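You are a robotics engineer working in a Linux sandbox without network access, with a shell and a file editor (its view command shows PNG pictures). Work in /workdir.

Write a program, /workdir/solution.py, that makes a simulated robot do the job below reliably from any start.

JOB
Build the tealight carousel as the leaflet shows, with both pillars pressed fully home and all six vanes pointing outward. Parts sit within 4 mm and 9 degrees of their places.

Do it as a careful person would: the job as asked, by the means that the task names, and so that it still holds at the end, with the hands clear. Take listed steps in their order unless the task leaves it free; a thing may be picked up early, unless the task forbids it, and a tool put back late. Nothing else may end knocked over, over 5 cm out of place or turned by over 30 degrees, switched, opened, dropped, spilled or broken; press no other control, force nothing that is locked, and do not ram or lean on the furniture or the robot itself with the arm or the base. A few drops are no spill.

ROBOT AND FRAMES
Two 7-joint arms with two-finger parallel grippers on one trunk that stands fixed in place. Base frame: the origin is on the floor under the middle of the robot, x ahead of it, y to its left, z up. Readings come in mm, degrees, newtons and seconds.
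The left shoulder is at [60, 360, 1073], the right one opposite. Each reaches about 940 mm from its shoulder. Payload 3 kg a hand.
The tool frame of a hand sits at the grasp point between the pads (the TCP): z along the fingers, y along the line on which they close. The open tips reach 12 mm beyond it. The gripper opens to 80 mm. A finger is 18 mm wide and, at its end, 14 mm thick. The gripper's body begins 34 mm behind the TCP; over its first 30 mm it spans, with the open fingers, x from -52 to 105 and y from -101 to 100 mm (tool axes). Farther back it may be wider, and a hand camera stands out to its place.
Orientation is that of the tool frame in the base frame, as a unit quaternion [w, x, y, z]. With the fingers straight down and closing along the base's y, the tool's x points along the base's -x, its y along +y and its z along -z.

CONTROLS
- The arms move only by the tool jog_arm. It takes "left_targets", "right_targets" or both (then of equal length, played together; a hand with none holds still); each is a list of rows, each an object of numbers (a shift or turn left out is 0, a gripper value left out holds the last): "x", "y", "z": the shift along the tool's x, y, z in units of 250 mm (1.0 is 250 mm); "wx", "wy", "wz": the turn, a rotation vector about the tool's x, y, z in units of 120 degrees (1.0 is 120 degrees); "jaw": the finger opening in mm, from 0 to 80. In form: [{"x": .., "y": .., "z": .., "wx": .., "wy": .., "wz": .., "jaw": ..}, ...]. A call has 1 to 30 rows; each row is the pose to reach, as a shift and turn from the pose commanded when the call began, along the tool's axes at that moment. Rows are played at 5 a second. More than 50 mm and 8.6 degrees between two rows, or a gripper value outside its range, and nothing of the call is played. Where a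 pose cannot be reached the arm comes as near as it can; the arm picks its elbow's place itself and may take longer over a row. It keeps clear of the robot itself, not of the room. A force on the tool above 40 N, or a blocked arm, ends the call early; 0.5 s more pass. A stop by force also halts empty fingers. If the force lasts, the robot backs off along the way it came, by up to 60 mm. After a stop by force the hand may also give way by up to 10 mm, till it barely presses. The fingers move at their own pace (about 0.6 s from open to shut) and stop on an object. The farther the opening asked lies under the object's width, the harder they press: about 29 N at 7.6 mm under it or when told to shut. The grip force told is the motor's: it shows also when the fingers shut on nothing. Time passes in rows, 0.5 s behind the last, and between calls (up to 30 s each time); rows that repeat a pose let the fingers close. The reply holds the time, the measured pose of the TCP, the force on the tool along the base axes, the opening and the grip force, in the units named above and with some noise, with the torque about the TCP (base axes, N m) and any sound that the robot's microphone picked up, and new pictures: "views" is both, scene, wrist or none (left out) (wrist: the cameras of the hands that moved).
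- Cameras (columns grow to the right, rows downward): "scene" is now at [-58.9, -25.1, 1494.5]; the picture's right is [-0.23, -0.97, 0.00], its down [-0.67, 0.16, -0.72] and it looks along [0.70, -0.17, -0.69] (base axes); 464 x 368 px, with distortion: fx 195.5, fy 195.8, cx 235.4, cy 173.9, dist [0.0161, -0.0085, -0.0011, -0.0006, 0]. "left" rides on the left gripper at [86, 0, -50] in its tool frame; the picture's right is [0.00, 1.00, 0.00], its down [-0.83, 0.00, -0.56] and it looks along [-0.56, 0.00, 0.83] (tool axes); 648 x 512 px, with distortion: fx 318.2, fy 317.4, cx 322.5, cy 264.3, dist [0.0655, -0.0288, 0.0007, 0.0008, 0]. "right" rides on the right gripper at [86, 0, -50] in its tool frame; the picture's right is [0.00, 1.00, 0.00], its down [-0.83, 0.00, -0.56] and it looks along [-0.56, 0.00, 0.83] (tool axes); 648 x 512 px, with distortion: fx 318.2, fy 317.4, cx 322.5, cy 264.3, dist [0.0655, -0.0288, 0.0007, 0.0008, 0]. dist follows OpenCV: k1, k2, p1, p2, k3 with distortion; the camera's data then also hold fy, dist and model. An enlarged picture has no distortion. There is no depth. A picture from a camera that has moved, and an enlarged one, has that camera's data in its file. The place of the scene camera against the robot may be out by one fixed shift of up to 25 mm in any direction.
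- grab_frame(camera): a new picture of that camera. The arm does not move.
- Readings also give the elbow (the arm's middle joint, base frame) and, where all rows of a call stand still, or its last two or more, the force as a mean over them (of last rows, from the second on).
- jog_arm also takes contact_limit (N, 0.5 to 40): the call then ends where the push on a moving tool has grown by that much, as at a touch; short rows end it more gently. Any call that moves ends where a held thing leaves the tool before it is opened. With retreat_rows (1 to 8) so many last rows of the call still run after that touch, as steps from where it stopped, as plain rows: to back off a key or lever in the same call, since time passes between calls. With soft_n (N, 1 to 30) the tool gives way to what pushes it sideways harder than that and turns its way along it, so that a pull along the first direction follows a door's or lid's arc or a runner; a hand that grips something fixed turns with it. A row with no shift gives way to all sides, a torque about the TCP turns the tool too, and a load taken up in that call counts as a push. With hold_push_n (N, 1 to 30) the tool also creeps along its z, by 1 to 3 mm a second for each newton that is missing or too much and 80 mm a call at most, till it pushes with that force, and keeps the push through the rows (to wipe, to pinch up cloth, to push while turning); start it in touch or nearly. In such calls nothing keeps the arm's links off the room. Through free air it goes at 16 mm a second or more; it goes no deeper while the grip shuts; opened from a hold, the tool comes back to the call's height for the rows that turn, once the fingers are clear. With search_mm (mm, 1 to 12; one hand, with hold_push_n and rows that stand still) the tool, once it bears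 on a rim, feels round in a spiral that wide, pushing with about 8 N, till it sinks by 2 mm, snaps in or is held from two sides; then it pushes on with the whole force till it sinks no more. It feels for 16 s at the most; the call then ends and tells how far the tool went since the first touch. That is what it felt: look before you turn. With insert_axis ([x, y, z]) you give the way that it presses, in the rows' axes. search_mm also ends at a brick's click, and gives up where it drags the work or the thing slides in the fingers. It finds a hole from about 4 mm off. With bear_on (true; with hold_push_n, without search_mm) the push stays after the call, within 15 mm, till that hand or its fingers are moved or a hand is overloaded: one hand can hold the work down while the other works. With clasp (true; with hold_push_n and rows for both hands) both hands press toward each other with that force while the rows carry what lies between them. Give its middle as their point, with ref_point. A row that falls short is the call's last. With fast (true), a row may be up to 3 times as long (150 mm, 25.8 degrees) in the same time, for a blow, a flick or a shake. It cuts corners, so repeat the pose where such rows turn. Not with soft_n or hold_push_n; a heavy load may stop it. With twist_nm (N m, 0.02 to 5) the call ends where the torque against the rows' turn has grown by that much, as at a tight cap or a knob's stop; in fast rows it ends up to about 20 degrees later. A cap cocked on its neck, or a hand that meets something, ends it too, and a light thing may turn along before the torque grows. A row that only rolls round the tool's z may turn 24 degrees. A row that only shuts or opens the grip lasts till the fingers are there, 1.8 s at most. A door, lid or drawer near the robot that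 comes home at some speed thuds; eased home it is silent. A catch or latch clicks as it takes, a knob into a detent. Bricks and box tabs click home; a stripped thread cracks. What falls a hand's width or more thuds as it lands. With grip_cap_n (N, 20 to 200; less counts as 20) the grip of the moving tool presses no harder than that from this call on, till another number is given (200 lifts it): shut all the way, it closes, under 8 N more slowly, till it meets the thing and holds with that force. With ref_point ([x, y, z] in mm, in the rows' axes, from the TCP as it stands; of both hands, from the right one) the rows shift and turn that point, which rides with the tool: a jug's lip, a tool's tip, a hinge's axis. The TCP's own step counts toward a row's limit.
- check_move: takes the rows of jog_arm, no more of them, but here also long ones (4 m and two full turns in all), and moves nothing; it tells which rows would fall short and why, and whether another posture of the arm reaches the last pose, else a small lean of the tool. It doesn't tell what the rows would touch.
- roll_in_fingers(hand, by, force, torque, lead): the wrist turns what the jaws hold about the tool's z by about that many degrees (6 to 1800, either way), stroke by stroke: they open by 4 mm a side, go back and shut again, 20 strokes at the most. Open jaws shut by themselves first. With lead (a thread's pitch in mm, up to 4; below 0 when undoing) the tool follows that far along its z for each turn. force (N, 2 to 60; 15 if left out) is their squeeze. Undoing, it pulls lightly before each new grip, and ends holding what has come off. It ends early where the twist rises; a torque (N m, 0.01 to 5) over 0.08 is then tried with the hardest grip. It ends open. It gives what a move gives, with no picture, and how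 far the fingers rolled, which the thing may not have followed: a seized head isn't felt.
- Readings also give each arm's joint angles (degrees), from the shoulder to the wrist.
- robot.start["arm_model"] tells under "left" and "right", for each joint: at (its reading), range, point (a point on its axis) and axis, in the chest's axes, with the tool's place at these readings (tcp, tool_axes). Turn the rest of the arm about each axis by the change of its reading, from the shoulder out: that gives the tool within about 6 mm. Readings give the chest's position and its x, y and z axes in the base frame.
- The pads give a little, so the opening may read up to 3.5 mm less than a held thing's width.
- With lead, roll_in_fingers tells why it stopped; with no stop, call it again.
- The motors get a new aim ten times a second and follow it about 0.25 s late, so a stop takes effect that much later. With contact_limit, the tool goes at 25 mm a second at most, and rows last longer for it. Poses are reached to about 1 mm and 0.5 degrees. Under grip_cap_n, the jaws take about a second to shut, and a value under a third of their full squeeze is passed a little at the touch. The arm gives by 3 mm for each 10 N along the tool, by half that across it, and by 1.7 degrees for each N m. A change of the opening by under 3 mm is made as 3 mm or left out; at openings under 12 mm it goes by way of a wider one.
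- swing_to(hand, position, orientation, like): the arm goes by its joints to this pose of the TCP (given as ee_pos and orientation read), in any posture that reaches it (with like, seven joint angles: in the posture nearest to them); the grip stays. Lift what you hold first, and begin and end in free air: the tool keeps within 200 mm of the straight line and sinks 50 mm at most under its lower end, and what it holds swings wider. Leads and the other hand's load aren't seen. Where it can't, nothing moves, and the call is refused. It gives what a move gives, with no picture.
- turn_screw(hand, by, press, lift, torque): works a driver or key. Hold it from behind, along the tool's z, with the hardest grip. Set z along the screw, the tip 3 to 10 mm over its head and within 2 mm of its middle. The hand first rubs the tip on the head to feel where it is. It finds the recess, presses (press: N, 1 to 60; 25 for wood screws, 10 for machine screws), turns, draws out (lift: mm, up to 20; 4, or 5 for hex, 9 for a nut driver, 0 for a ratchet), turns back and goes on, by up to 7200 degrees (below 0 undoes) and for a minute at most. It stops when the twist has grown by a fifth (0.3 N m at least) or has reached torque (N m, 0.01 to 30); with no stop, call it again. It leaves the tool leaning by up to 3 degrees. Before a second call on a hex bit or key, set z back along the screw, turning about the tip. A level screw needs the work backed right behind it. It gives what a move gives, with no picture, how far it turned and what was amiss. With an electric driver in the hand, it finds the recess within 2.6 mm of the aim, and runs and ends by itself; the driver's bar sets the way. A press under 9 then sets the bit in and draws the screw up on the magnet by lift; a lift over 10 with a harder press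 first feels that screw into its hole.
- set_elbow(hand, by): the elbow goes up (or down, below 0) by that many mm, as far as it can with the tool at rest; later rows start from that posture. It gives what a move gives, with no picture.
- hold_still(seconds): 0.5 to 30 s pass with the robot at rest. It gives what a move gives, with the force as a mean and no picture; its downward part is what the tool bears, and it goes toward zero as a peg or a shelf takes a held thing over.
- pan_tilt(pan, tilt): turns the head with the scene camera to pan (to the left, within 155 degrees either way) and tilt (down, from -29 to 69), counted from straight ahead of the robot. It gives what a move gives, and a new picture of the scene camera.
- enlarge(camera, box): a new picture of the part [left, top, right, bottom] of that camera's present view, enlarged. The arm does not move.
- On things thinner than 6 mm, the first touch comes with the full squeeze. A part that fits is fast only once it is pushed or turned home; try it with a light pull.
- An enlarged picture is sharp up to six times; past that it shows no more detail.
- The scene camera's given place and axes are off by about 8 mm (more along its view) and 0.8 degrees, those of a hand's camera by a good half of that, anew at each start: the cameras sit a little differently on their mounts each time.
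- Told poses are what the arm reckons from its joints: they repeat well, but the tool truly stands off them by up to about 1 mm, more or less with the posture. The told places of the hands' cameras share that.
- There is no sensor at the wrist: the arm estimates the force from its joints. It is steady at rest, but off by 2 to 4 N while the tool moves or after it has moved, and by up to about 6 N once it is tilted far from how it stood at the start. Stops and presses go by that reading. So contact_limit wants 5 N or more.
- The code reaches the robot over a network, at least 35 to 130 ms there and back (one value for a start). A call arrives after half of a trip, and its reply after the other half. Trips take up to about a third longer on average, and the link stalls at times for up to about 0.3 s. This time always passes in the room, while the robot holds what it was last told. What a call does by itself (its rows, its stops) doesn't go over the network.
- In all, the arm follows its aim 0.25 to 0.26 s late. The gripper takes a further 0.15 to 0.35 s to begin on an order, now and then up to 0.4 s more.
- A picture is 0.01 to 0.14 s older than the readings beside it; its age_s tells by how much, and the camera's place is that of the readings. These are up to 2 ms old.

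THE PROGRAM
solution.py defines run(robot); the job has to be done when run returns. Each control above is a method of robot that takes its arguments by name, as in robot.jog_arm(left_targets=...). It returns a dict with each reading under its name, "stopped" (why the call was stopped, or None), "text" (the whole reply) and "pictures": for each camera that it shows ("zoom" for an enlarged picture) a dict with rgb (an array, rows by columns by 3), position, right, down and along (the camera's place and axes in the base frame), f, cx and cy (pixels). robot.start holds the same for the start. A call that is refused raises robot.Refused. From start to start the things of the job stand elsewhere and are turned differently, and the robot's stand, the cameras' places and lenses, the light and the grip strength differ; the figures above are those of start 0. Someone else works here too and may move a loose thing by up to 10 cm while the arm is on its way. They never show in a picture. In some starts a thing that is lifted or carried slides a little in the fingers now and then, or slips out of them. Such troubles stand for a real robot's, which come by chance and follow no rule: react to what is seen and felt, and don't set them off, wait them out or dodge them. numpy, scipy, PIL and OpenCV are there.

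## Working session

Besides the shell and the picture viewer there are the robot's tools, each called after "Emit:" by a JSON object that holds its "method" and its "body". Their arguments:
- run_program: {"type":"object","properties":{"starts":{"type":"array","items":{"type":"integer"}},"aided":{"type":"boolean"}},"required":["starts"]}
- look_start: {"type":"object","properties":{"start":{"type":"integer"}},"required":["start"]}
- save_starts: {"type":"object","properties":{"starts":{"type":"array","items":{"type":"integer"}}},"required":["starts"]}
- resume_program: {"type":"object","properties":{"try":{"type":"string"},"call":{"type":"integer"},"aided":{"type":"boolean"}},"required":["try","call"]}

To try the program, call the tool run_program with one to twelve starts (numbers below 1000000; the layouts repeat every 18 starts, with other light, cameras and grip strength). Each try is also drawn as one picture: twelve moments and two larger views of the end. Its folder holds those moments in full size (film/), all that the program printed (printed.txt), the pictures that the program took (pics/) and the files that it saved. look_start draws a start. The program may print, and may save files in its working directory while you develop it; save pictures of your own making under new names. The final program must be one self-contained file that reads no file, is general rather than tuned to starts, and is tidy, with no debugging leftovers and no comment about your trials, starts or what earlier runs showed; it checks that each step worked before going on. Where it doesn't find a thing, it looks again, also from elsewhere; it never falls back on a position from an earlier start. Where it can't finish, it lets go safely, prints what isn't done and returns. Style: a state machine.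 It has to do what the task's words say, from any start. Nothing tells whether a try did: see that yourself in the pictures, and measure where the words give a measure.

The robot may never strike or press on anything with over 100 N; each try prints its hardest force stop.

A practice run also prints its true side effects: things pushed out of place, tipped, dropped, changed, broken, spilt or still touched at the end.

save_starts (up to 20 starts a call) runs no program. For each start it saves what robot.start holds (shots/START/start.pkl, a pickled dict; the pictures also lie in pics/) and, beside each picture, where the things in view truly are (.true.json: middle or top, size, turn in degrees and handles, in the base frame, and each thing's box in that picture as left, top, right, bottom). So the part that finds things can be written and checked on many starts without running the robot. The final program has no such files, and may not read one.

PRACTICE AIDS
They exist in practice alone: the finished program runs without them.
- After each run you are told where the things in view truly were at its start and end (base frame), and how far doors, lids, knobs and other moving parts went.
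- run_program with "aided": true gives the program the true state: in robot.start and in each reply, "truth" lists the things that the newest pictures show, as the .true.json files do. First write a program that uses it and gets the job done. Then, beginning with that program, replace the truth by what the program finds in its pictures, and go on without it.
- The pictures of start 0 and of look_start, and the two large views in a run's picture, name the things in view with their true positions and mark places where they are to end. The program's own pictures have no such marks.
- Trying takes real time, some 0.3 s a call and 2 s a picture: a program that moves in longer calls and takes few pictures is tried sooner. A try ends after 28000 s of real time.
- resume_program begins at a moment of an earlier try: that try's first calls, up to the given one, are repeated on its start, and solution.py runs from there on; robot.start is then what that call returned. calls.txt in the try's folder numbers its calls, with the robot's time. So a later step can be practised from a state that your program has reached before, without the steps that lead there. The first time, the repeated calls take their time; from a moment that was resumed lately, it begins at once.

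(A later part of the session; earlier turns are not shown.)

```bash
cd /workdir && cat src/h_stock.py
```

```text
# ---------------------------------------------------------------------------------------------------------------------
# The leaflet: which part goes where, in its order
# ---------------------------------------------------------------------------------------------------------------------

RING_DEPTH, PIN_DEPTH, TRUNK_DEPTH, SPINDLE_DEPTH = 4.5, 20.7, 6.0, 15.7
PIN_HEIGHT = PILLAR.corners[:, 2].max() - PILLAR_HEIGHT
KIT = {BASE: 1, BEAM: 1, PILLAR: 2, TURNTABLE: 1, HUB: 1, TEALIGHT: 4, FINIAL: 2, TREE: 2, VANE: 6}


class Seat:
    """The place of a part on the part in the parent seat. The depth is how far the two slide into each other."""

    def __init__(self, shape, parent=None, place=HERE, depth=0.0):
        self.shape, self.parent, self.place, self.depth = shape, parent, place, depth
        self.guides, self.gates, self.children = [parent], [depth], []
        self.part, self.pressed = None, False
        if parent:
            parent.children.append(self)

    @property
    def done(self):
        return self.part is not None and (self.pressed or self.shape is not PILLAR)

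    def fill(self, part):
        if self.part:
            self.part.seat = None
        self.part, self.pressed = part, self.pressed and part is self.part
        if part:
            part.seat = self

    def pose(self, height=0.0):
        """The pose of its part at that height over home."""
        return self.parent.part.pose @ self.place @ shift(height * Z)

    def sights(self):
        """The points that have to be in view while the part goes in."""
        rim = circle(22, 6, corners=8) if self.shape is TEALIGHT else circle(8, 4, corners=4)
        return carry(self.pose(self.depth), [(0, 0, 2), (0, 0, 25), *rim])

    def misfit(self, pose):
        """How far aside, how high and how askew a part at this pose is."""
        spins = GRASPS[self.shape].spins
        steps = step_between(self.pose() @ spins, pose)
        step = steps[length(steps[:, 3:]).argmin()]
        return length(step[:2]), step[2], length(step[3:5] if spins is ALL_ROUND else step[3:])

    def holds(self, part):
        """Whether the part sits in it. One that has been seen to do so from close by gets the benefit of the doubt."""
        aside, height, askew = np.divide(self.misfit(part.pose), 1.8 if part is self.part else 1)
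        return aside < 2.5 and askew < 7 and -4 < height < (self.depth if self.shape is PILLAR else 2.5)

    @property
    def drop(self):
        """How high over home its part may be let go."""
        return {PILLAR: self.depth / 2, TEALIGHT: self.depth - 1.5}.get(self.shape, 1.5)


class BeamSeat(Seat):
    """The beam first passes the spindle's tip, wherever that leans, and then the pins of the pillars."""

    def __init__(self, base, turntable, pillars):
        place = shift((BASE_TOP + PILLAR_HEIGHT) * Z)
        super().__init__(BEAM, base, place, SPINDLE_TOP - PIN_DEPTH - PILLAR_HEIGHT)
        self.guides, self.gates = [turntable, *pillars], [self.depth, PIN_HEIGHT]

    def pose(self, height=0.0):
        turntable, *pillars = (seat.part for seat in self.guides)
        pins = np.array([carry(pillar.pose, (PILLAR_HEIGHT + PIN_HEIGHT) * Z)[0] for pillar in pillars])
        along = unit((pins[1] - pins[0]) * (1, 1, 0))
        pose = frame(along, np.cross(Z, along), Z, pins.mean(0) + (height - PIN_HEIGHT) * Z)
        if height > self.depth - 15:
            pose[:2, 3] = carry(turntable.pose, SPINDLE_TOP * Z)[0, :2]
        return pose

    def sights(self):
        pins = carry(self.pose(), [(x, 0, z) for x in (-PILLAR_X, 0, PILLAR_X) for z in (4, PIN_HEIGHT + 2)])
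        return np.vstack([pins, super().sights()])


def leaflet():
    base = Seat(BASE)
    tealights = [Seat(TEALIGHT, base, shift((*ring, BASE_TOP + RING_HEIGHT - RING_DEPTH)), RING_DEPTH) for ring in RINGS]
    turntable = Seat(TURNTABLE, base, shift((BASE_TOP - PIN_DEPTH) * Z) @ about(Z, 90.0), PIN_DEPTH)
    trees = [Seat(TREE, turntable, shift((x, 0, DISC_TOP - TRUNK_DEPTH)), TRUNK_DEPTH) for x in (-TREE_X, TREE_X)]
    pillars = [Seat(PILLAR, base, shift((x, 0, BASE_TOP)), -PILLAR.corners[:, 2].min()) for x in (-PILLAR_X, PILLAR_X)]
    beam = BeamSeat(base, turntable, pillars)
    finials = [Seat(FINIAL, pillar, shift((PILLAR_HEIGHT + BEAM_TOP) * Z), PIN_HEIGHT - BEAM_TOP) for pillar in pillars]
    hub = Seat(HUB, turntable, shift((SPINDLE_TOP - SPINDLE_DEPTH) * Z) @ about(Z, 90.0), SPINDLE_DEPTH)
    vanes = [Seat(VANE, hub, place, -VANE.corners[:, 2].min()) for place in VANE_SEATS]
    return [base, *tealights, turntable, *trees, *pillars, beam, *finials, hub, *vanes]


# ---------------------------------------------------------------------------------------------------------------------
# Taking stock: where everything is
# ---------------------------------------------------------------------------------------------------------------------

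USUAL_TOP = 740.0
IN_REACH = np.array([(530, -660), (980, 200.0)])
SURE, SEEN = 0.8, 0.53

# How far a thing may be from where it is thought to be.
RESTING, LET_GO = (3, 3, 0.8, 2, 2, 6), (1.5, 1.5, 1.5, 4, 4, 4)
IN_FINGERS = (1.5, 0.4, 1.5, 0.7, 6, 0.7)
BUILT_IN = {BASE: (1.5, 1.5, 0.4, 0.1, 0.1, 1), TURNTABLE: (1, 1, 0.5, 1, 1, 5), PILLAR: (1, 1, 0.5, 0.4, 0.4, 0.01),
            HUB: (1.5, 1.5, 0.8, 2, 2, 5)}

# Hand, place of the tool, its turn and its lean: first counted from the robot, then from the racks.
FIRST_LOOKS = [("left", (640, 180, 1050), 0, 0), ("right", (630, -160, 1050), 0, 0),
               ("right", (630, -380, 1050), 0, 0), ("left", (640, 0, 1050), 0, 0)]
CLOSER_LOOKS = [("left", (5, 155, 310), 180, 15), ("left", (-35, 125, 310), -90, 0), ("right", (-15, -435, 300), 0, 0),
                ("right", (-35, -355, 310), -88, 0), ("right", (-25, -205, 310), 88, 0)]


class Stock:
    """Keeps the cell's knowledge of the bench in step with the pictures."""

    def __init__(self, cell, seats):
        self.cell, self.seats, self.surveys = cell, seats, 0

    def survey(self):
        """Looks over the whole bench, from other places each time, and accounts for all parts."""
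        cell = self.cell
        views = self.overlook(FIRST_LOOKS, np.zeros(3))
        calibrated = bool(cell.fixtures)
        if not calibrated:
            for hand in cell.hands:
                self.learn_camera(hand, [view for view in views if view.hand == hand.name])
            self.find_bench(views)
        views += self.overlook(CLOSER_LOOKS, origin(cell.fixtures[0].pose))
        self.surveys += 1
        if calibrated:
            self.reconcile(views)
        self.confirm(views)
        self.assign(views)
        for shape in KIT:
            while self.is_missing(shape) and self.find(shape, views):
                if not calibrated and shape in (BASE, PILLAR, HUB):
                    self.calibrate(views)
        if not calibrated:
            self.calibrate(views)
        self.assign(views)

    def overlook(self, looks, anchor):
        cell, views = self.cell, []
        for name, place, yaw, lean in looks:
            hand = getattr(cell, name)
            jitter = RANDOM.uniform(-1, 1, 6) * (30, 30, 0, 0, 0, 25) * min(self.surveys, 1)
            tool = nudged(shift(anchor + place) @ about(Y, -lean) @ about(Z, yaw) @ DOWNWARD, jitter)
            posture = cell.clear_posture(hand, tool)
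            if posture is not None and cell.try_travel(hand, posture):
                view = cell.look(hand)
                view.blockers += [Body(holder.load.shape, holder.load.pose) for holder in cell.hands if holder.load]
                view.pads = Body(OPEN_PADS, hand.tool)
                views.append(view)
        return views

    @staticmethod
    def learn_camera(hand, views):
        """Finds the camera's colour cast from the mat, and roughly its true place from the hand's own pads."""
        spots = np.column_stack([RANDOM.uniform((570, -500), (900, 50), (3000, 2)), np.full(3000, USUAL_TOP)])
        pixels = [view.project(spots)[0] for view in views]
        tones = [sample(view.rgb, at[None])[0, view.shows(at)] for view, at in zip(views, pixels)]
        hand.cast = np.median(chroma(np.concatenate(tones)), axis=0)
        for view in views:
            view.cast = hand.cast
        offsets = np.array(list(itertools.product((-6, 0, 6), repeat=3)))
        hand.mount_error = hand.mount_error @ camera_error([view.pads for view in views], views, [], offsets)

    def register(self, hand, *parts):
        """Finds the hand's sag by a look at the parts, or else at what has been built."""
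        parts = parts or [seat.part for seat in self.seats if seat.part and seat.shape not in (TREE, VANE)]
        view = self.cell.look(hand, np.vstack([around(part.centre, part.shape.radius + 8) for part in parts]))
        offsets = np.array(list(itertools.product((-6, 0, 6), (-6, 0, 6), (0,))))
        error = camera_error(parts, [view], self.cell.scene(), offsets)
        hand.reckon(hand.told, hand.camera @ error @ inverse(hand.camera) @ hand.sag)

    def find_bench(self, views):
        found = search(RACKS, views, [], IN_REACH, shift(USUAL_TOP * Z))
        if found.score < SURE - 0.2:
            self.surveys += 1
            raise Mishap("the racks are not in sight")
        self.cell.fixtures = [Body(shape, found.pose) for shape in (RACKS, BENCH, SURROUNDINGS)]
        self.calibrate(views)

    def calibrate(self, views):
        """Fits the cameras' places on the hands together with all that has been found."""
        cell, racks = self.cell, self.cell.fixtures[0]
        evidence = [Evidence(view, RACKS, cell.parts) for view in views]
        racks.pose = max((on_edges(RACKS, racks.pose @ shift(x * X), views, evidence, cell.parts, (3, 3, 2, 0.1, 0.1, 1))
                          for x in (-8, 0, 8)), key=lambda find: find.score).pose
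        loose = {body: (5, 5, 4, 0.1, 0.1, 3) if body.shape in (RACKS, BASE) else (4, 4, 3, 2, 2, 5)
                 for body in [racks] + cell.parts} | {view.pads: FIXED for view in views}
        errors = fit(loose, views, cell.scene(), (6.0, 3.0, 2.0, 1.2), mounts=True)[1]
        for hand in cell.hands:
            hand.mount_error = hand.mount_error @ errors[hand.name]
        for view in views:
            view.pose = view.pose @ errors[view.hand]
        cell.top = np.percentile([carry(body.pose, body.shape.corners)[:, 2].min() for body in [racks] + cell.parts], 35)
        for body in cell.fixtures:
            body.pose = shift((*origin(racks.pose)[:2], cell.top))

    def reconcile(self, views):
        """Shifts the views till they agree on where the things are, for the arms sag differently in each posture."""
        bodies = [Body(body.shape, body.pose) for body in self.cell.at_rest()]
        loose = {body: (3, 3, 2, 1, 1, 3) for body in bodies if body.shape.pieces}
        fit(loose, views, bodies, (4.0, 2.0, 1.0), {view.hand: 1.5 for view in views})
        for view in views:
            view.pose = view.fitted

    def find(self, shape, views):
        """Adds the likeliest further part of this shape, if the views leave little doubt of it."""
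        cell = self.cell
        area = origin(cell.fixtures[0].pose)[:2] + np.array([(-260, -620), (185, 200)])
        found = search(shape, views, cell.at_rest(), area, cell.fixtures[0].pose)
        if found.score > SURE:
            cell.parts.append(Body(shape, found.pose))
        return found.score > SURE

    def confirm(self, views):
        """Fits the parts where they were last seen, and forgets those that are no longer there."""
        cell = self.cell
        built = [seat.part for seat in self.seats if seat.part]
        for part in built + [part for part in cell.parts if part not in built and part.grip is None]:
            if part.shape is BASE and not self.is_there(part, views):
                part.move_to(search(BASE, views, cell.at_rest(*built), IN_REACH, cell.fixtures[0].pose).pose)
            if part.seat and part.shape in (BASE, TURNTABLE, HUB):
                self.align(part, views)
            if not self.is_there(part, views):
                cell.parts.remove(part)

    def is_there(self, part, views):
        """Whether the views show the part's outline. If so, it is fitted to that."""
        before = part.pose
        seen = fit({part: BUILT_IN.get(part.shape, RESTING) if part.seat else RESTING}, views, self.cell.at_rest(),
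                   (4.0, 2.0, 1.0))[0][part] > SEEN
        if not seen:
            part.move_to(before)
        return seen

    def align(self, part, views):
        """Finds how a round part is turned: by what is built on it, or else by its holes."""
        riders = [rider for rider in part.riders if rider.shape in (TEALIGHT, TREE, VANE)]
        if riders:
            evidence = [Evidence(view, riders[0].shape, self.cell.at_rest(*riders)) for view in views]
            yaws = np.arange(-180, 180.0)
            poses = part.pose @ about(Z, yaws)
            scores = np.mean([rating(rider.shape, poses @ inverse(part.pose) @ rider.pose, evidence, 4.0)
                              for rider in riders], 0)
            part.move_to(poses[(scores - 0.03 * (yaws != 0) - np.abs(yaws) / 1800).argmax()])
        else:
            part.move_to(spun(part.shape, part.pose, views))

    def assign(self, views):
        """Tells from the parts' poses which seats are filled, and looks in the open ones for parts that are missing."""
        cell = self.cell
        for seat in self.seats:
            parts = [part for part in cell.at_rest() if part.shape is seat.shape]
            if seat.parent:
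                ready = all(guide.part for guide in seat.guides)
                parts = [part for part in parts if ready and seat.holds(part)]
                if ready and not parts and self.is_missing(seat.shape):
                    part = Body(seat.shape, seat.pose())
                    parts = [part] if self.is_there(part, views) and seat.holds(part) else []
                    cell.parts += parts
            seat.fill(parts[0] if parts else None)

    def is_missing(self, shape):
        return sum(part.shape is shape for part in self.cell.parts) < KIT[shape]

    def measure(self, loose, hands, points, reach=3.0):
        """Fits the loose parts to close-ups of the points, as the first of the hands reckons. Returns their support."""
        cell = self.cell
        views = [cell.look(hand, points) for hand in hands]
        drift = {hand.name: 1.2 for hand in hands[1:]} | {hands[0].name: 0.05}
        for part in loose:
            catch_up(part, loose[part], views, cell.scene(), drift)
        support = fit(loose, views, cell.scene(), np.geomspace(reach, 0.6, 3), drift)[0]
        for hand in cell.hands:
            if hand.load in loose:
                hand.take(hand.load)
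        return support
```

```bash
cd /workdir && cat src/g_planner.py
```

```text
# ---------------------------------------------------------------------------------------------------------------------
# Planning: grasps, and the way of a part from where it lies to its seat
# ---------------------------------------------------------------------------------------------------------------------

PLAY, BACK_OFF, LIFT, DRAG_LIFT = 12.0, 55.0, 40.0, 15.0
STOP_COST, SWAP_COST, AWKWARD, BLOCKED = 2.5, 3.5, 10.0, 100.0


class Grasps:
    """The ways to hold a shape: tool poses in its frame, each of which stands for its copies turned by the spins."""

    def __init__(self, shape, spins, *fans):
        poses, widths, costs = (np.concatenate(column) for column in zip(*fans))
        hands = hand_solids(poses, widths + 2)
        beyond_pads = [1, 2, *range(4, len(hands.halves))]
        hands = Solids(hands.poses[:, beyond_pads], hands.halves[beyond_pads], hands.roundings[beyond_pads])
        fits = clearances(hands, shape.solids).min(1) > 2
        self.shape, self.spins = shape, spins
        self.poses, self.widths, self.costs = poses[fits], widths[fits], costs[fits]

    def every(self, spins):
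        return (spins @ self.poses[:, None]).reshape(-1, 4, 4)

    def beside(self, grip, width, spins):
        """The cost of each grasp in each spin for a second hand, while the first holds the shape by the grip."""
        tools = self.every(spins)
        costs = np.full(len(tools), np.inf)
        apart = angle(tools[:, :3, 2], grip[:3, 2])
        keep = apart > 65
        hands = hand_solids(tools[keep], np.repeat(self.widths, len(spins))[keep] + PLAY)
        gaps = clearances(hands, hand_solids(grip, width + PLAY), 20.0)
        costs[keep] = crowding(gaps - 4, 0) + np.square((apart[keep] - 115) / 60)
        return costs.reshape(len(self.poses), -1)

    def swaps(self):
        spins = self.spins[::max(1, len(self.spins) // 8)]
        return np.array([self.beside(grip, width, spins).min(1) for grip, width in zip(self.poses, self.widths)])

    def on_table(self, grips, widths, rest):
        """The cost of each grip while the shape lies in this rest on an empty table."""
        tools = rest @ grips
        table = Solids(shift([(0, 0, -50.0)]), np.array([[999, 999, 50.0]]), np.zeros(1))
        lean = angle(tools[:, :3, 2], -Z)
        return np.where(lean < 50, crowding(clearances(hand_solids(tools, widths + PLAY), table), 1.5) + lean / 90, np.inf)


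def fan(point, closing, ahead, width, pitches, cost=0.0, depth=3.5):
    """Grasps with the pads' point at this depth on the given point, pitched about the line on which they close."""
    upright = frame(np.cross(closing, ahead), closing, ahead, point)
    poses = (upright @ about(Y, np.array(pitches, float)) @ shift(-depth * Z))[:, None] @ about(Z, np.array([0, 180.0]))
    poses = poses.reshape(-1, 4, 4)
    return poses, np.full(len(poses), float(width)), np.full(len(poses), cost)


def round_fan(height, width, pitches, cost=0.0, depth=3.5):
    return fan(height * Z, Y, -Z, width, pitches, cost, depth)


def stem_fan(x, up, pitches, cost):
    return fan((x, 0, 6.4 + up), Y, -up * Z, 6.5, pitches, cost, 6.5)


ALL_ROUND = about(Z, np.arange(0, 360, 15.0))
GRASPS = {grasps.shape: grasps for grasps in (
    Grasps(TEALIGHT, ALL_ROUND,
           round_fan(12, 38, (0, 10, 20, 30), 0.2, 8), round_fan(13.5, 38, (20, 30, 40), 0.5, 8),
           round_fan(8.5, 38, range(0, 46, 15), 0, 6), round_fan(6, 38, range(75, 181, 15), 0.3, 7)),
    Grasps(TURNTABLE, ALL_ROUND,
           round_fan(192, 5.6, range(0, 91, 15)), round_fan(150, 5.6, range(45, 121, 25), 0.3),
           round_fan(100, 14, range(45, 121, 25), 0.3)),
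    Grasps(TREE, ALL_ROUND,
           round_fan(34, 21, range(0, 91, 10), 0, 7), round_fan(18.5, 26.8, range(30, 121, 15), 0.1, 6),
           round_fan(47, 14.8, range(0, 61, 15), 2.0, 7)),
    Grasps(PILLAR, ALL_ROUND,
           round_fan(124, 19, range(0, 91, 15)), round_fan(95, 16, range(45, 121, 25), 0.4),
           round_fan(45, 16, range(60, 121, 30), 0.6)),
    Grasps(BEAM, np.concatenate([about(Z, np.array([0, 180.0])) @ flip for flip in (HERE, shift(BEAM_TOP * Z) @ about(X, 180.0))]),
           fan((37, 0, 7.5), Y, -Z, 21.6, range(-20, 21, 10), 0, 7.5), fan((30, 0, 7.5), Y, -Z, 21.6, (-10, 0, 10), 0.1, 7.5),
           fan((45, 0, 7.5), Y, -Z, 21.6, (-10, 0, 10), 0.2, 7.5), fan((37, 2, 5), Z, -Y, 10, (-20, 0, 20), 0.3, 6),
           fan((-37, 2, 5), Z, -Y, 10, (-20, 0, 20), 0.3, 6)),
    Grasps(FINIAL, ALL_ROUND, round_fan(9.5, 18, range(0, 46, 10), 0, 6), round_fan(8.5, 18, range(55, 136, 20), 0.2, 7.5)),
    Grasps(HUB, ALL_ROUND, round_fan(26, 16, range(0, 41, 10), 0, 5), round_fan(9, 58, range(0, 181, 20), 0.5, 6)),
    Grasps(VANE, HERE[None],
           *(stem_fan(x, 1, range(-45, 46, 15), cost) for x, cost in ((5, 0.1), (12, 0), (19, 0.3))),
           stem_fan(14, -1, (-30, -15, 0, 15, 30), 0.2),
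           *(fan((18, 0.5 * side, 6.4), Z, -side * Y, 12.8, range(-45, 46, 15), 0.1, 7.5) for side in (1, -1)),
           *(fan(carry(BLADE, (x, 0, 0))[0], BLADE[:3, 2], -X, 1.8, pitches, 0.5)
             for x, pitches in ((72, range(-90, 91, 15)), (56, (-90, -75, -60, 60, 75, 90))))))}

# Points within the flat parts, over which a fingertip can bear on them.
DRAG_SPOTS = {TEALIGHT: circle(9, 7, corners=8), HUB: circle(16, 8, corners=8),
              BEAM: [(x, 0, 5) for x in (-30, -15, 15, 30)]}


def crowding(gaps, least):
    """A cost for small gaps; a gap under the least one blocks the way."""
    lack = np.maximum(least - gaps, 0).sum(-1)
    return np.maximum(np.exp(-np.maximum(gaps, least) / 2.5) - 0.04, 0).sum(-1) + 2 * lack + BLOCKED * (lack > 0)


class Pick(namedtuple("Pick", "cost hand part approach grip width opening posture")):
    """The tool's poses in the part's frame as the fingers come round it and once they are shut."""

    @property
    def skew(self):
        """The roll, the pitch and the twist by which the part turns into line."""
        return np.abs(rotvec(inverse(self.grip) @ self.approach))


Move = namedtuple("Move", "cost pose posture")
Swap = namedtuple("Swap", "cost grip width giver taker")
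Drag = namedtuple("Drag", "cost touch pull")


def no_pick(part):
    return Pick(np.inf, None, part, *[None] * 5)


def backed(tools, by=BACK_OFF):
    return tools @ shift(np.multiply.outer(by, -Z))


def about_pads(rotvecs):
    return shift(7 * Z) @ turn(rotvecs) @ shift(-7 * Z)


def raised(poses, by=LIFT):
    return shift(np.multiply.outer(by, Z)) @ poses


def span(widths, rolls, twists):
    """The opening that goes round a thing of this width which lies askew between the pads."""
    rolls, twists = np.radians(np.abs(rolls)), np.radians(np.abs(twists))
    return np.minimum((widths + PLAY + 18 * np.sin(twists) + 22 * np.sin(rolls)) / np.cos(twists), 80) - PLAY


def fingertips_on(points, turns):
    """Tool poses, turned like this, in which the shut fingers touch the points with their lowest spot."""
    tips = carry(turns, [(side * x, y, z) for x, z in PAD_EDGE for side in (-1, 1) for y in (-9, 9)])
    weights = np.exp(tips[..., 2:].min(1, keepdims=True) - tips[..., 2:])
    return shift(points - (weights * tips).sum(1) / weights.sum(1)) @ turns


class Planner:
    def __init__(self, cell):
        self.cell, self.failures, self.last_costs = cell, [], {}

    def worth_a_try(self, hand, tools):
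        palm = carry(tools, list(itertools.product((-20, 20), (-101, 101), (-34, -200))))
        return hand.arm.may_reach(tools) & (palm[..., 2].min(1) > self.cell.top - 20)

    def reach(self, hand, tools, widths, but=(), lift=LIFT):
        """The cost of working at each tool pose, with its ways in and out, and the arm's postures there."""
        postures, usable = np.zeros((len(tools), 7)), self.worth_a_try(hand, tools)
        if usable.any():
            postures[usable], usable[usable.copy()] = hand.arm.solve(tools[usable])
        costs = np.where(usable, 0.6 * hand.arm.strain(postures), np.inf)
        bodies = self.cell.at_rest(*but)
        others = joined([body.solids for body in bodies])
        least = np.concatenate([[-2.5 if body.may_be_brushed else 1.0] * len(body.shape.lumps) for body in bodies])
        gaps = np.full((len(tools), len(least)), 99.0)
        ways = [(tools, PLAY, 0), (backed(tools, 18), PLAY, 0), (backed(tools, BACK_OFF), PLAY, 3),
                (raised(tools, lift / 2), PLAY, 0), (raised(tools, lift), PLAY, 1), (tools, 0, -1.5)]
        for i, (way, play, margin) in enumerate(ways):
            k = np.flatnonzero(np.isfinite(costs))
            if len(k):
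                movers = hand_solids(way[k], widths[k] + play)
                if i % 2 == 0:
                    moved, reached = hand.arm.solve(way[k], postures[k], 6 if i else 0)
                    costs[k[~reached]] = np.inf
                    movers = joined([movers, hand.arm.solids(moved)])
                gaps[k] = np.minimum(gaps[k], clearances(movers, others, 12.0) - margin)
                costs[(gaps < least - 15).any(1)] = np.inf
        return costs + crowding(gaps, least), postures

    def follow(self, hand, postures, way, opening, part):
        """The cost of going on from each posture through its tool poses of the way, in touch with the part."""
        others, costs = joined([body.solids for body in self.cell.at_rest(part)]), 0
        for tools in way:
            postures, reached = hand.arm.solve(tools, postures)
            gaps = clearances(hand.solids(postures, opening), others)
            costs += np.where(reached & (gaps.min(1) > 0.5), hand.arm.strain(postures) + crowding(gaps, 0), np.inf)
        return costs / len(way)

    def seat_costs(self, hand, goals, grips, widths, lift):
        """For each grip and goal pose of the part, the cost of setting it there and the arm's posture."""
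        tools = (goals @ grips[:, None]).reshape(-1, 4, 4)
        costs, postures = self.reach(hand, tools, np.repeat(widths, len(goals)), lift=lift)
        costs += np.where(widths < 3, 6, 0).repeat(len(goals)) + angle(tools[:, :3, 2], -Z) / 90
        return costs.reshape(len(grips), -1), postures.reshape(len(grips), -1, 7)

    def outlook(self, shape, goal, lift):
        """For each hand and grasp, the cost of the rest of the way to the goal; and the same for each rest on the table."""
        grasps, cell = GRASPS[shape], self.cell
        direct = {hand: self.seat_costs(hand, goal @ grasps.spins, grasps.poses, grasps.widths, lift)[0].min(1)
                  for hand in cell.hands}
        rests = self.rests(shape)
        tables = np.array([grasps.on_table(grasps.every(grasps.spins), np.repeat(grasps.widths, len(grasps.spins)), rest)
                           .reshape(len(grasps.poses), -1).min(1) for rest in rests]).reshape(len(rests), len(grasps.poses))
        held = dict(direct)
        for _ in range(4):
            lying = (tables + grasps.costs + np.minimum(*held.values())).min(1, initial=np.inf)
            for hand in cell.hands:
                held[hand] = np.min([direct[hand], STOP_COST + (tables + lying[:, None]).min(0, initial=np.inf),
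                                     SWAP_COST + (grasps.swaps + grasps.costs + held[cell.other(hand)]).min(1)], 0)
        return held, lying

    @staticmethod
    def rests(shape):
        """The poses in which the shape can be put down without rolling off or toppling."""
        return [] if shape is TURNTABLE else shape.usual

    def pick(self, hand, part, onward):
        """The best way for the hand to pick the part up, given the cost of the onward way with each grasp.

        In a tight spot the grasp is varied by a spin about the part's axis, a pitch and a lesser depth, and the hand
        may come with a roll and a twist against it, for the part turns into line as the fingers shut.
        """
        grasps = GRASPS[part.shape]
        plain, racked = grasps.every(grasps.spins), self.cell.stands_in_hole(part)
        is_round = grasps.spins is ALL_ROUND
        most_roll = 14 if racked else 40 if part.shape is TREE else 22
        limits = np.array([8 * is_round, 7, 3, most_roll, 0 if racked or is_round else 62])

        def rated(index, variations, count, chance=1.0):
            spin, pitch, less, roll, twist = variations.T
            grips = backed(about(Z, spin) @ plain[index] @ about_pads(np.outer(pitch, Y)), np.abs(less))
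            approaches = grips @ about_pads(np.outer(roll, X) + np.outer(twist, Z))
            tools, kind = part.pose @ approaches, index // len(grasps.spins)
            costs = (grasps.costs + onward)[kind] + np.square(variations / (99, 30, 2.2, 8 if racked else 14, 20)).sum(1)
            costs += angle(tools[:, :3, 2], -Z) / 90
            for failed in self.failures:
                costs += 3 * np.exp(-np.square(step_between(failed, tools) / 25).sum(1))
            k = np.flatnonzero((costs < BLOCKED) & self.worth_a_try(hand, tools))
            k = k[np.argsort(costs[k] + RANDOM.exponential(chance, len(k)))[:count]]
            openings = span(grasps.widths[kind], roll, twist)
            for by in (0, 12) if variations.any() else ():
                k = k[clearances(hand_solids(backed(approaches[k], by), openings[k] + PLAY), part.shape.solids).min(1) > 1]
            reaching, postures = self.reach(hand, tools[k], openings[k], [part])
            return [(Pick(costs[i] + cost, hand, part, approaches[i], grips[i], grasps.widths[kind[i]], openings[i], posture),
                     index[i], variations[i]) for i, cost, posture in zip(k, reaching, postures) if cost < np.inf]

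        picks = rated(np.arange(len(plain)), np.zeros((len(plain), 5)), 500)
        for margin, chance in ((1.5, 1.0), (AWKWARD, 30.0)):
            if min((pick.cost for pick, _, _ in picks), default=np.inf) < onward.min() + margin:
                break
            variations = RANDOM.uniform(-1, 1, (9000, 5)) * limits
            picks += rated(RANDOM.integers(len(plain), size=len(variations)), variations, 1200, chance)
            for size in (0.5, 0.35, 0.25, 0.15) if picks else ():
                picks = sorted(picks, key=lambda entry: entry[0].cost)[:30]
                index, variations = (np.repeat([entry[i] for entry in picks], 10, 0) for i in (1, 2))
                picks += rated(index, np.clip(variations + RANDOM.normal(size=variations.shape) * size * limits,
                                              -limits, limits), 300)
        return min((pick for pick, _, _ in picks), key=lambda pick: pick.cost, default=no_pick(part))

    def best_pick(self, part, held):
        best = no_pick(part)
        for hand in sorted(held, key=lambda hand: held[hand].min()):
            if held[hand].min() + 1 < best.cost:
                best = min(best, self.pick(hand, part, held[hand]), key=lambda pick: pick.cost)
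        return best

    def next_pick(self, parts, goals, held):
        """The pick of that part which it would be worst to leave till the others have gone to their goals."""
        cell, later = self.cell, {}
        for part in parts if len(parts) > 1 else ():
            key = (part, *origin(part.pose).round(-1))
            if key not in self.last_costs:
                now, cell.parts = cell.parts, [body for body in cell.parts if body is part or body not in parts]
                cell.parts += [Body(part.shape, goal) for goal in goals]
                self.last_costs[key] = min(self.best_pick(part, held).cost, BLOCKED)
                cell.parts = now
            later[part] = self.last_costs[key]
        picks = []
        for part in sorted(parts, key=lambda part: -later.get(part, 0)):
            picks.append((self.best_pick(part, held), later.get(part, 0)))
            if picks[-1][0].cost < min(picks[-1][1] + 1, BLOCKED):
                break
        return min(picks, key=lambda entry: (entry[0].cost >= BLOCKED, entry[0].cost - entry[1]))[0]

    def seating(self, hand, goals, penalties, lift):
        """The best of the goal poses for the hand's load."""
        costs, postures = self.seat_costs(hand, goals, hand.grip[None], np.array([hand.opening]), lift)
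        best = (costs[0] + penalties).argmin()
        return Move(costs[0, best] + penalties[best], goals[best], postures[0, best])

    def stop(self, hand, lying, count=1500):
        """The best place to put the hand's load down on the table, within both arms' reach."""
        cell, shape = self.cell, hand.load.shape
        rests = self.rests(shape)
        if not rests:
            return Move(np.inf, None, None)
        which = RANDOM.integers(len(rests), size=count)
        spots = RANDOM.uniform((-205, -320, 0), (0, 110, 0), (count, 3)) + origin(cell.fixtures[0].pose)
        poses = shift(spots) @ about(Z, RANDOM.uniform(0, 360, count)) @ np.array(rests)[which]
        gaps, costs = self.room(hand.load, poses)
        costs = np.where(gaps > 8, STOP_COST + lying[which] + costs, np.inf)
        k = np.argsort(costs)[:400]
        tools = poses[k] @ hand.grip
        reaching, postures = self.reach(hand, tools, np.full(len(k), hand.opening))
        costs = costs[k] + reaching + angle(tools[:, :3, 2], -Z) / 90
        return Move(costs.min(), poses[k[costs.argmin()]], postures[costs.argmin()])

    def room(self, part, poses):
        """For each pose of the part on the table, its gap to other things and a cost for being hard to get at there."""
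        cell = self.cell
        others = joined([body.solids for body in cell.at_rest(part) if body.shape is not BENCH])
        gaps = clearances(part.shape.solids.at(poses), others, 90.0)
        tall = origin(others.poses)[:, 2] > cell.top + 45
        too_far = np.maximum(length(origin(poses) - cell.right.arm.points[0]) - 760, 0)
        return gaps.min(1), np.exp(-gaps / np.where(tall, 40, 15)).sum(1) + too_far / 25

    def touches(self, hand, part, count=1500):
        """Tool poses with the fingertips on the top of a flat part, their costs and the arm's postures."""
        spots = carry(part.pose, DRAG_SPOTS[part.shape])
        for spot in spots:
            drops = [enter for _, _, enter, leave in lumps_on_rays(spot + 50 * Z, spot[None], [part]) if enter < leave]
            spot[2] += 50 * (1 - np.min(drops))
        spins = about(Z, RANDOM.uniform(0, 360, (2, 4 * count)))
        turns = spins[0] @ about(Y, RANDOM.uniform(0, 55, 4 * count)) @ spins[1] @ DOWNWARD
        found = [np.zeros((0, 4, 4)), np.zeros(0), np.zeros((0, 7))]
        for size in (8, 5, 3, 0):
            tools = fingertips_on(spots[RANDOM.integers(len(spots), size=len(turns))], turns)
            tools = tools[self.worth_a_try(hand, tools)][:count]
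            if not len(tools):
                break
            costs, postures = self.reach(hand, raised(tools, 5.0), np.full(len(tools), -PLAY))
            found = [np.concatenate(pair) for pair in zip(found, (tools, costs + angle(tools[:, :3, 2], -Z) / 30, postures))]
            turns = np.repeat(found[0][np.argsort(found[1])[:30]], 10, 0)
            turns = turn(rotvec(turn(RANDOM.normal(size=(len(turns), 3)) * size) @ turns))
        return found

    def drag(self, part, held):
        """The best way to pull a flat part, with the fingertips on its top, to where it is easier to pick up."""
        cell, start, best = self.cell, part.pose, Drag(np.inf, None, None)
        if part.shape not in DRAG_SPOTS or cell.stands_in_hole(part):
            return best
        pulls = about(Z, RANDOM.uniform(0, 360, 300))[:, :3, 0] * RANDOM.uniform(40, 130, (300, 1))
        gaps, costs = zip(*(self.room(part, shift(share * pulls) @ start) for share in np.linspace(0, 1, 7)))
        on_table = part.centre[0] + pulls[:, 0] > cell.fixtures[0].pose[0, 3] - 205
        free = on_table & (np.min(gaps, 0) > min(gaps[0][0], 6) - 1)
        pulls = pulls[free][np.argsort(costs[-1][free] + RANDOM.exponential(2.0, free.sum()))][:20]
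        for hand in cell.hands:
            tools, reaching, postures = self.touches(hand, part)
            k = np.argsort(reaching)[:min(100, (reaching < BLOCKED).sum())]
            for pull in pulls if len(k) else ():
                way = [shift(share * pull) @ tools[k] for share in np.linspace(0, 1, 9)]
                way += [raised(way[-1], DRAG_LIFT), backed(raised(way[-1], DRAG_LIFT), BACK_OFF - DRAG_LIFT)]
                costs = STOP_COST + reaching[k] + self.follow(hand, postures[k], way, 0, part) + length(pull) / 150
                if costs.min() < best.cost:
                    i, part.pose = k[costs.argmin()], shift(pull) @ start
                    cost, part.pose = costs.min() + self.best_pick(part, held).cost, start
                    touch = inverse(start) @ tools[i]
                    best = min(best, Drag(cost, Pick(cost, hand, part, touch, touch, 0, 0, postures[i]), pull),
                               key=lambda drag: drag.cost)
        return best

    def swap(self, giver, held, count=2500):
        """The best way to pass the giver's load to the other hand."""
        cell, grasps = self.cell, GRASPS[giver.load.shape]
        taker = cell.other(giver)
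        costs = (grasps.beside(giver.grip, giver.opening, grasps.spins) + (grasps.costs + held[taker])[:, None]).ravel()
        grips, widths = grasps.every(grasps.spins), np.repeat(grasps.widths, len(grasps.spins))
        tools = Rotation.random(4 * count, RANDOM).as_matrix()
        tools = tools[(tools[:, 2, 2] < 0.3) & (tools[:, 1, 2] * giver.side < 0)][:count]
        spots = RANDOM.uniform((-185, -110, 130), (-70, 90, 290), (len(tools), 3)) + origin(cell.fixtures[0].pose)
        tools, turns = shift(spots), tools
        tools[:, :3, :3] = turns
        postures, reached = giver.arm.solve(tools)
        strains = giver.arm.strain(postures) + (spots[:, 2] - cell.top) / 300
        k = np.flatnonzero(reached & (strains < 2.2))
        others = joined([body.solids for body in cell.at_rest()])
        k = k[clearances(giver.solids(postures[k]), others, 25.0).min(1) >= 25]
        tools, postures, strains = tools[k], postures[k], strains[k]
        best = Swap(np.inf, *[None] * 4)
        for i in np.argsort(costs)[:12]:
            if SWAP_COST + costs[i] < best.cost:
                goals = tools @ inverse(giver.grip) @ grips[i]
                taking, reached = taker.arm.solve(goals)
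                reached &= goals[:, 1, 2] * taker.side < 0
                totals = np.where(reached, 0.6 * (strains + taker.arm.strain(taking)), np.inf)
                k = np.argsort(totals)[:40]
                waiting, reached = taker.arm.solve(backed(goals[k]), taking[k])
                leaving, left = giver.arm.solve(backed(tools[k]), postures[k])
                movers = joined([taker.solids(at, widths[i] + PLAY) for at in (taking[k], waiting)]
                                + [giver.solids(leaving, giver.opening + PLAY)])
                gaps = np.min([clearances(movers, others, 25.0).min(1),
                               clearances(taker.arm.solids(taking[k]), giver.solids(postures[k]), 25.0).min(1),
                               clearances(giver.arm.solids(postures[k]), taker.solids(taking[k]), 25.0).min(1)], 0)
                totals = np.where(reached & left & (gaps >= 25), SWAP_COST + costs[i] + totals[k], np.inf)
                j = totals.argmin()
                best = min(best, Swap(totals[j], grips[i], widths[i], postures[k[j]], waiting[j]), key=lambda s: s.cost)
        return best

    def spin(self, part, height, width, degrees):
        """The best way to take the part by its axis, from above at this height, and to turn it by the degrees."""
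        pitches = np.repeat([0, -12, 12, -24, 24.0], len(ALL_ROUND))
        grips, picks = np.tile(ALL_ROUND, (5, 1, 1)) @ shift(height * Z) @ DOWNWARD @ about_pads(np.outer(pitches, Y)), []
        way = [part.pose @ about(Z, so_far) @ grips for so_far in np.linspace(0, degrees, 9)]
        for hand in self.cell.hands:
            costs, postures = self.reach(hand, way[0], np.full(len(grips), width), [part])
            costs += self.follow(hand, postures, way + [backed(way[-1])], width + PLAY, part) + np.square(pitches / 20)
            best = costs.argmin()
            picks.append(Pick(costs[best], hand, part, grips[best], grips[best], width, width, postures[best]))
        return min(picks, key=lambda pick: pick.cost)

    def poke(self, part, point):
        """The best way to set one tip of the shut fingers on this point of the part, from above."""
        pitches = RANDOM.choice([0, -8, 8, -16, 16, -24, 24], 400)
        turns = about(Z, RANDOM.uniform(0, 360, 400)) @ DOWNWARD @ about(Y, pitches)
        grips, picks = fingertips_on(point, turns) @ shift(-4.5 * Y), []
        for hand in self.cell.hands:
            costs, postures = self.reach(hand, part.pose @ grips, np.full(len(grips), -PLAY), [part])
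            costs += np.square(pitches / 12)
            best = costs.argmin()
            picks.append(Pick(costs[best], hand, part, grips[best], grips[best], 0, 0, postures[best]))
        return min(picks, key=lambda pick: pick.cost)

    def vantage(self, hand, points, subject, keep_clear, distance=190.0, count=4000):
        """Postures from which the hand's camera sees the points from low down, crosswise to the other hand's camera.

        The subject doesn't count as hiding them. The other arm must be free to take the postures to keep clear.
        """
        cell, other, centre = self.cell, self.cell.other(hand), points.mean(0)
        distances = distance * RANDOM.uniform(1, 2.3, count)
        sights = about(Z, RANDOM.uniform(-150, 150, count)) @ about(Y, RANDOM.uniform(12, 80, count))
        rolls = RANDOM.uniform(-40, 40, count) + RANDOM.choice([0, 0, 180], count)
        cameras = (shift(centre) @ sights @ frame(Y, Z, X) @ shift(np.outer(-distances, Z)) @ about(Z, rolls)
                   @ about(X, RANDOM.uniform(-18, 0, count)))
        tools = cameras @ inverse(hand.mount)
        tools = tools[hand.arm.may_reach(tools) & ((tools[:, 1, 3] - centre[1]) * hand.side > 50)]
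        postures, reached = hand.arm.solve(tools)
        postures = np.concatenate([hand.posture[None], postures[reached]])
        hands = [other.solids(posture) for posture in (other.posture, *keep_clear)]
        others = joined([body.solids for body in cell.at_rest()] + hands)
        usable = clearances(hand.solids(postures), others, 30.0).min(1) >= 30
        usable[0] = clearances(hand.solids(postures[:1]), joined(hands), 30.0).min() >= 25
        postures, stays = postures[usable], np.flatnonzero(usable) == 0
        cameras = hand.arm.forward(postures) @ hand.mount
        eyes = origin(cameras)
        costs = length(eyes - centre) / 250 + 0.3 * hand.arm.strain(postures) - 0.3 * stays
        costs += 1.5 * np.square(unit(eyes - centre) @ np.array([unit((origin(other.camera) - centre) * (1, 1, 0)), Z]).T).sum(1)
        screens = cell.at_rest(subject) + other.bodies()
        for point in points:
            local = carry(inverse(cameras), point)[:, 0]
            away = local[:, :2] / np.maximum(local[:, 2:], 1)
            outside = (np.abs(away[:, 0]) > 0.85) | (away[:, 1] < -0.7) | (away[:, 1] > 0.35)
            hidden = np.zeros(len(eyes), bool)
            for _, _, enter, leave in lumps_on_rays(point, eyes, screens):
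                hidden |= (enter < 1) & (leave > np.maximum(enter, 0.03))
            costs += np.where(outside, 6, 4 * hidden) / len(points)
        return postures[np.argsort(costs)[:3]]
```

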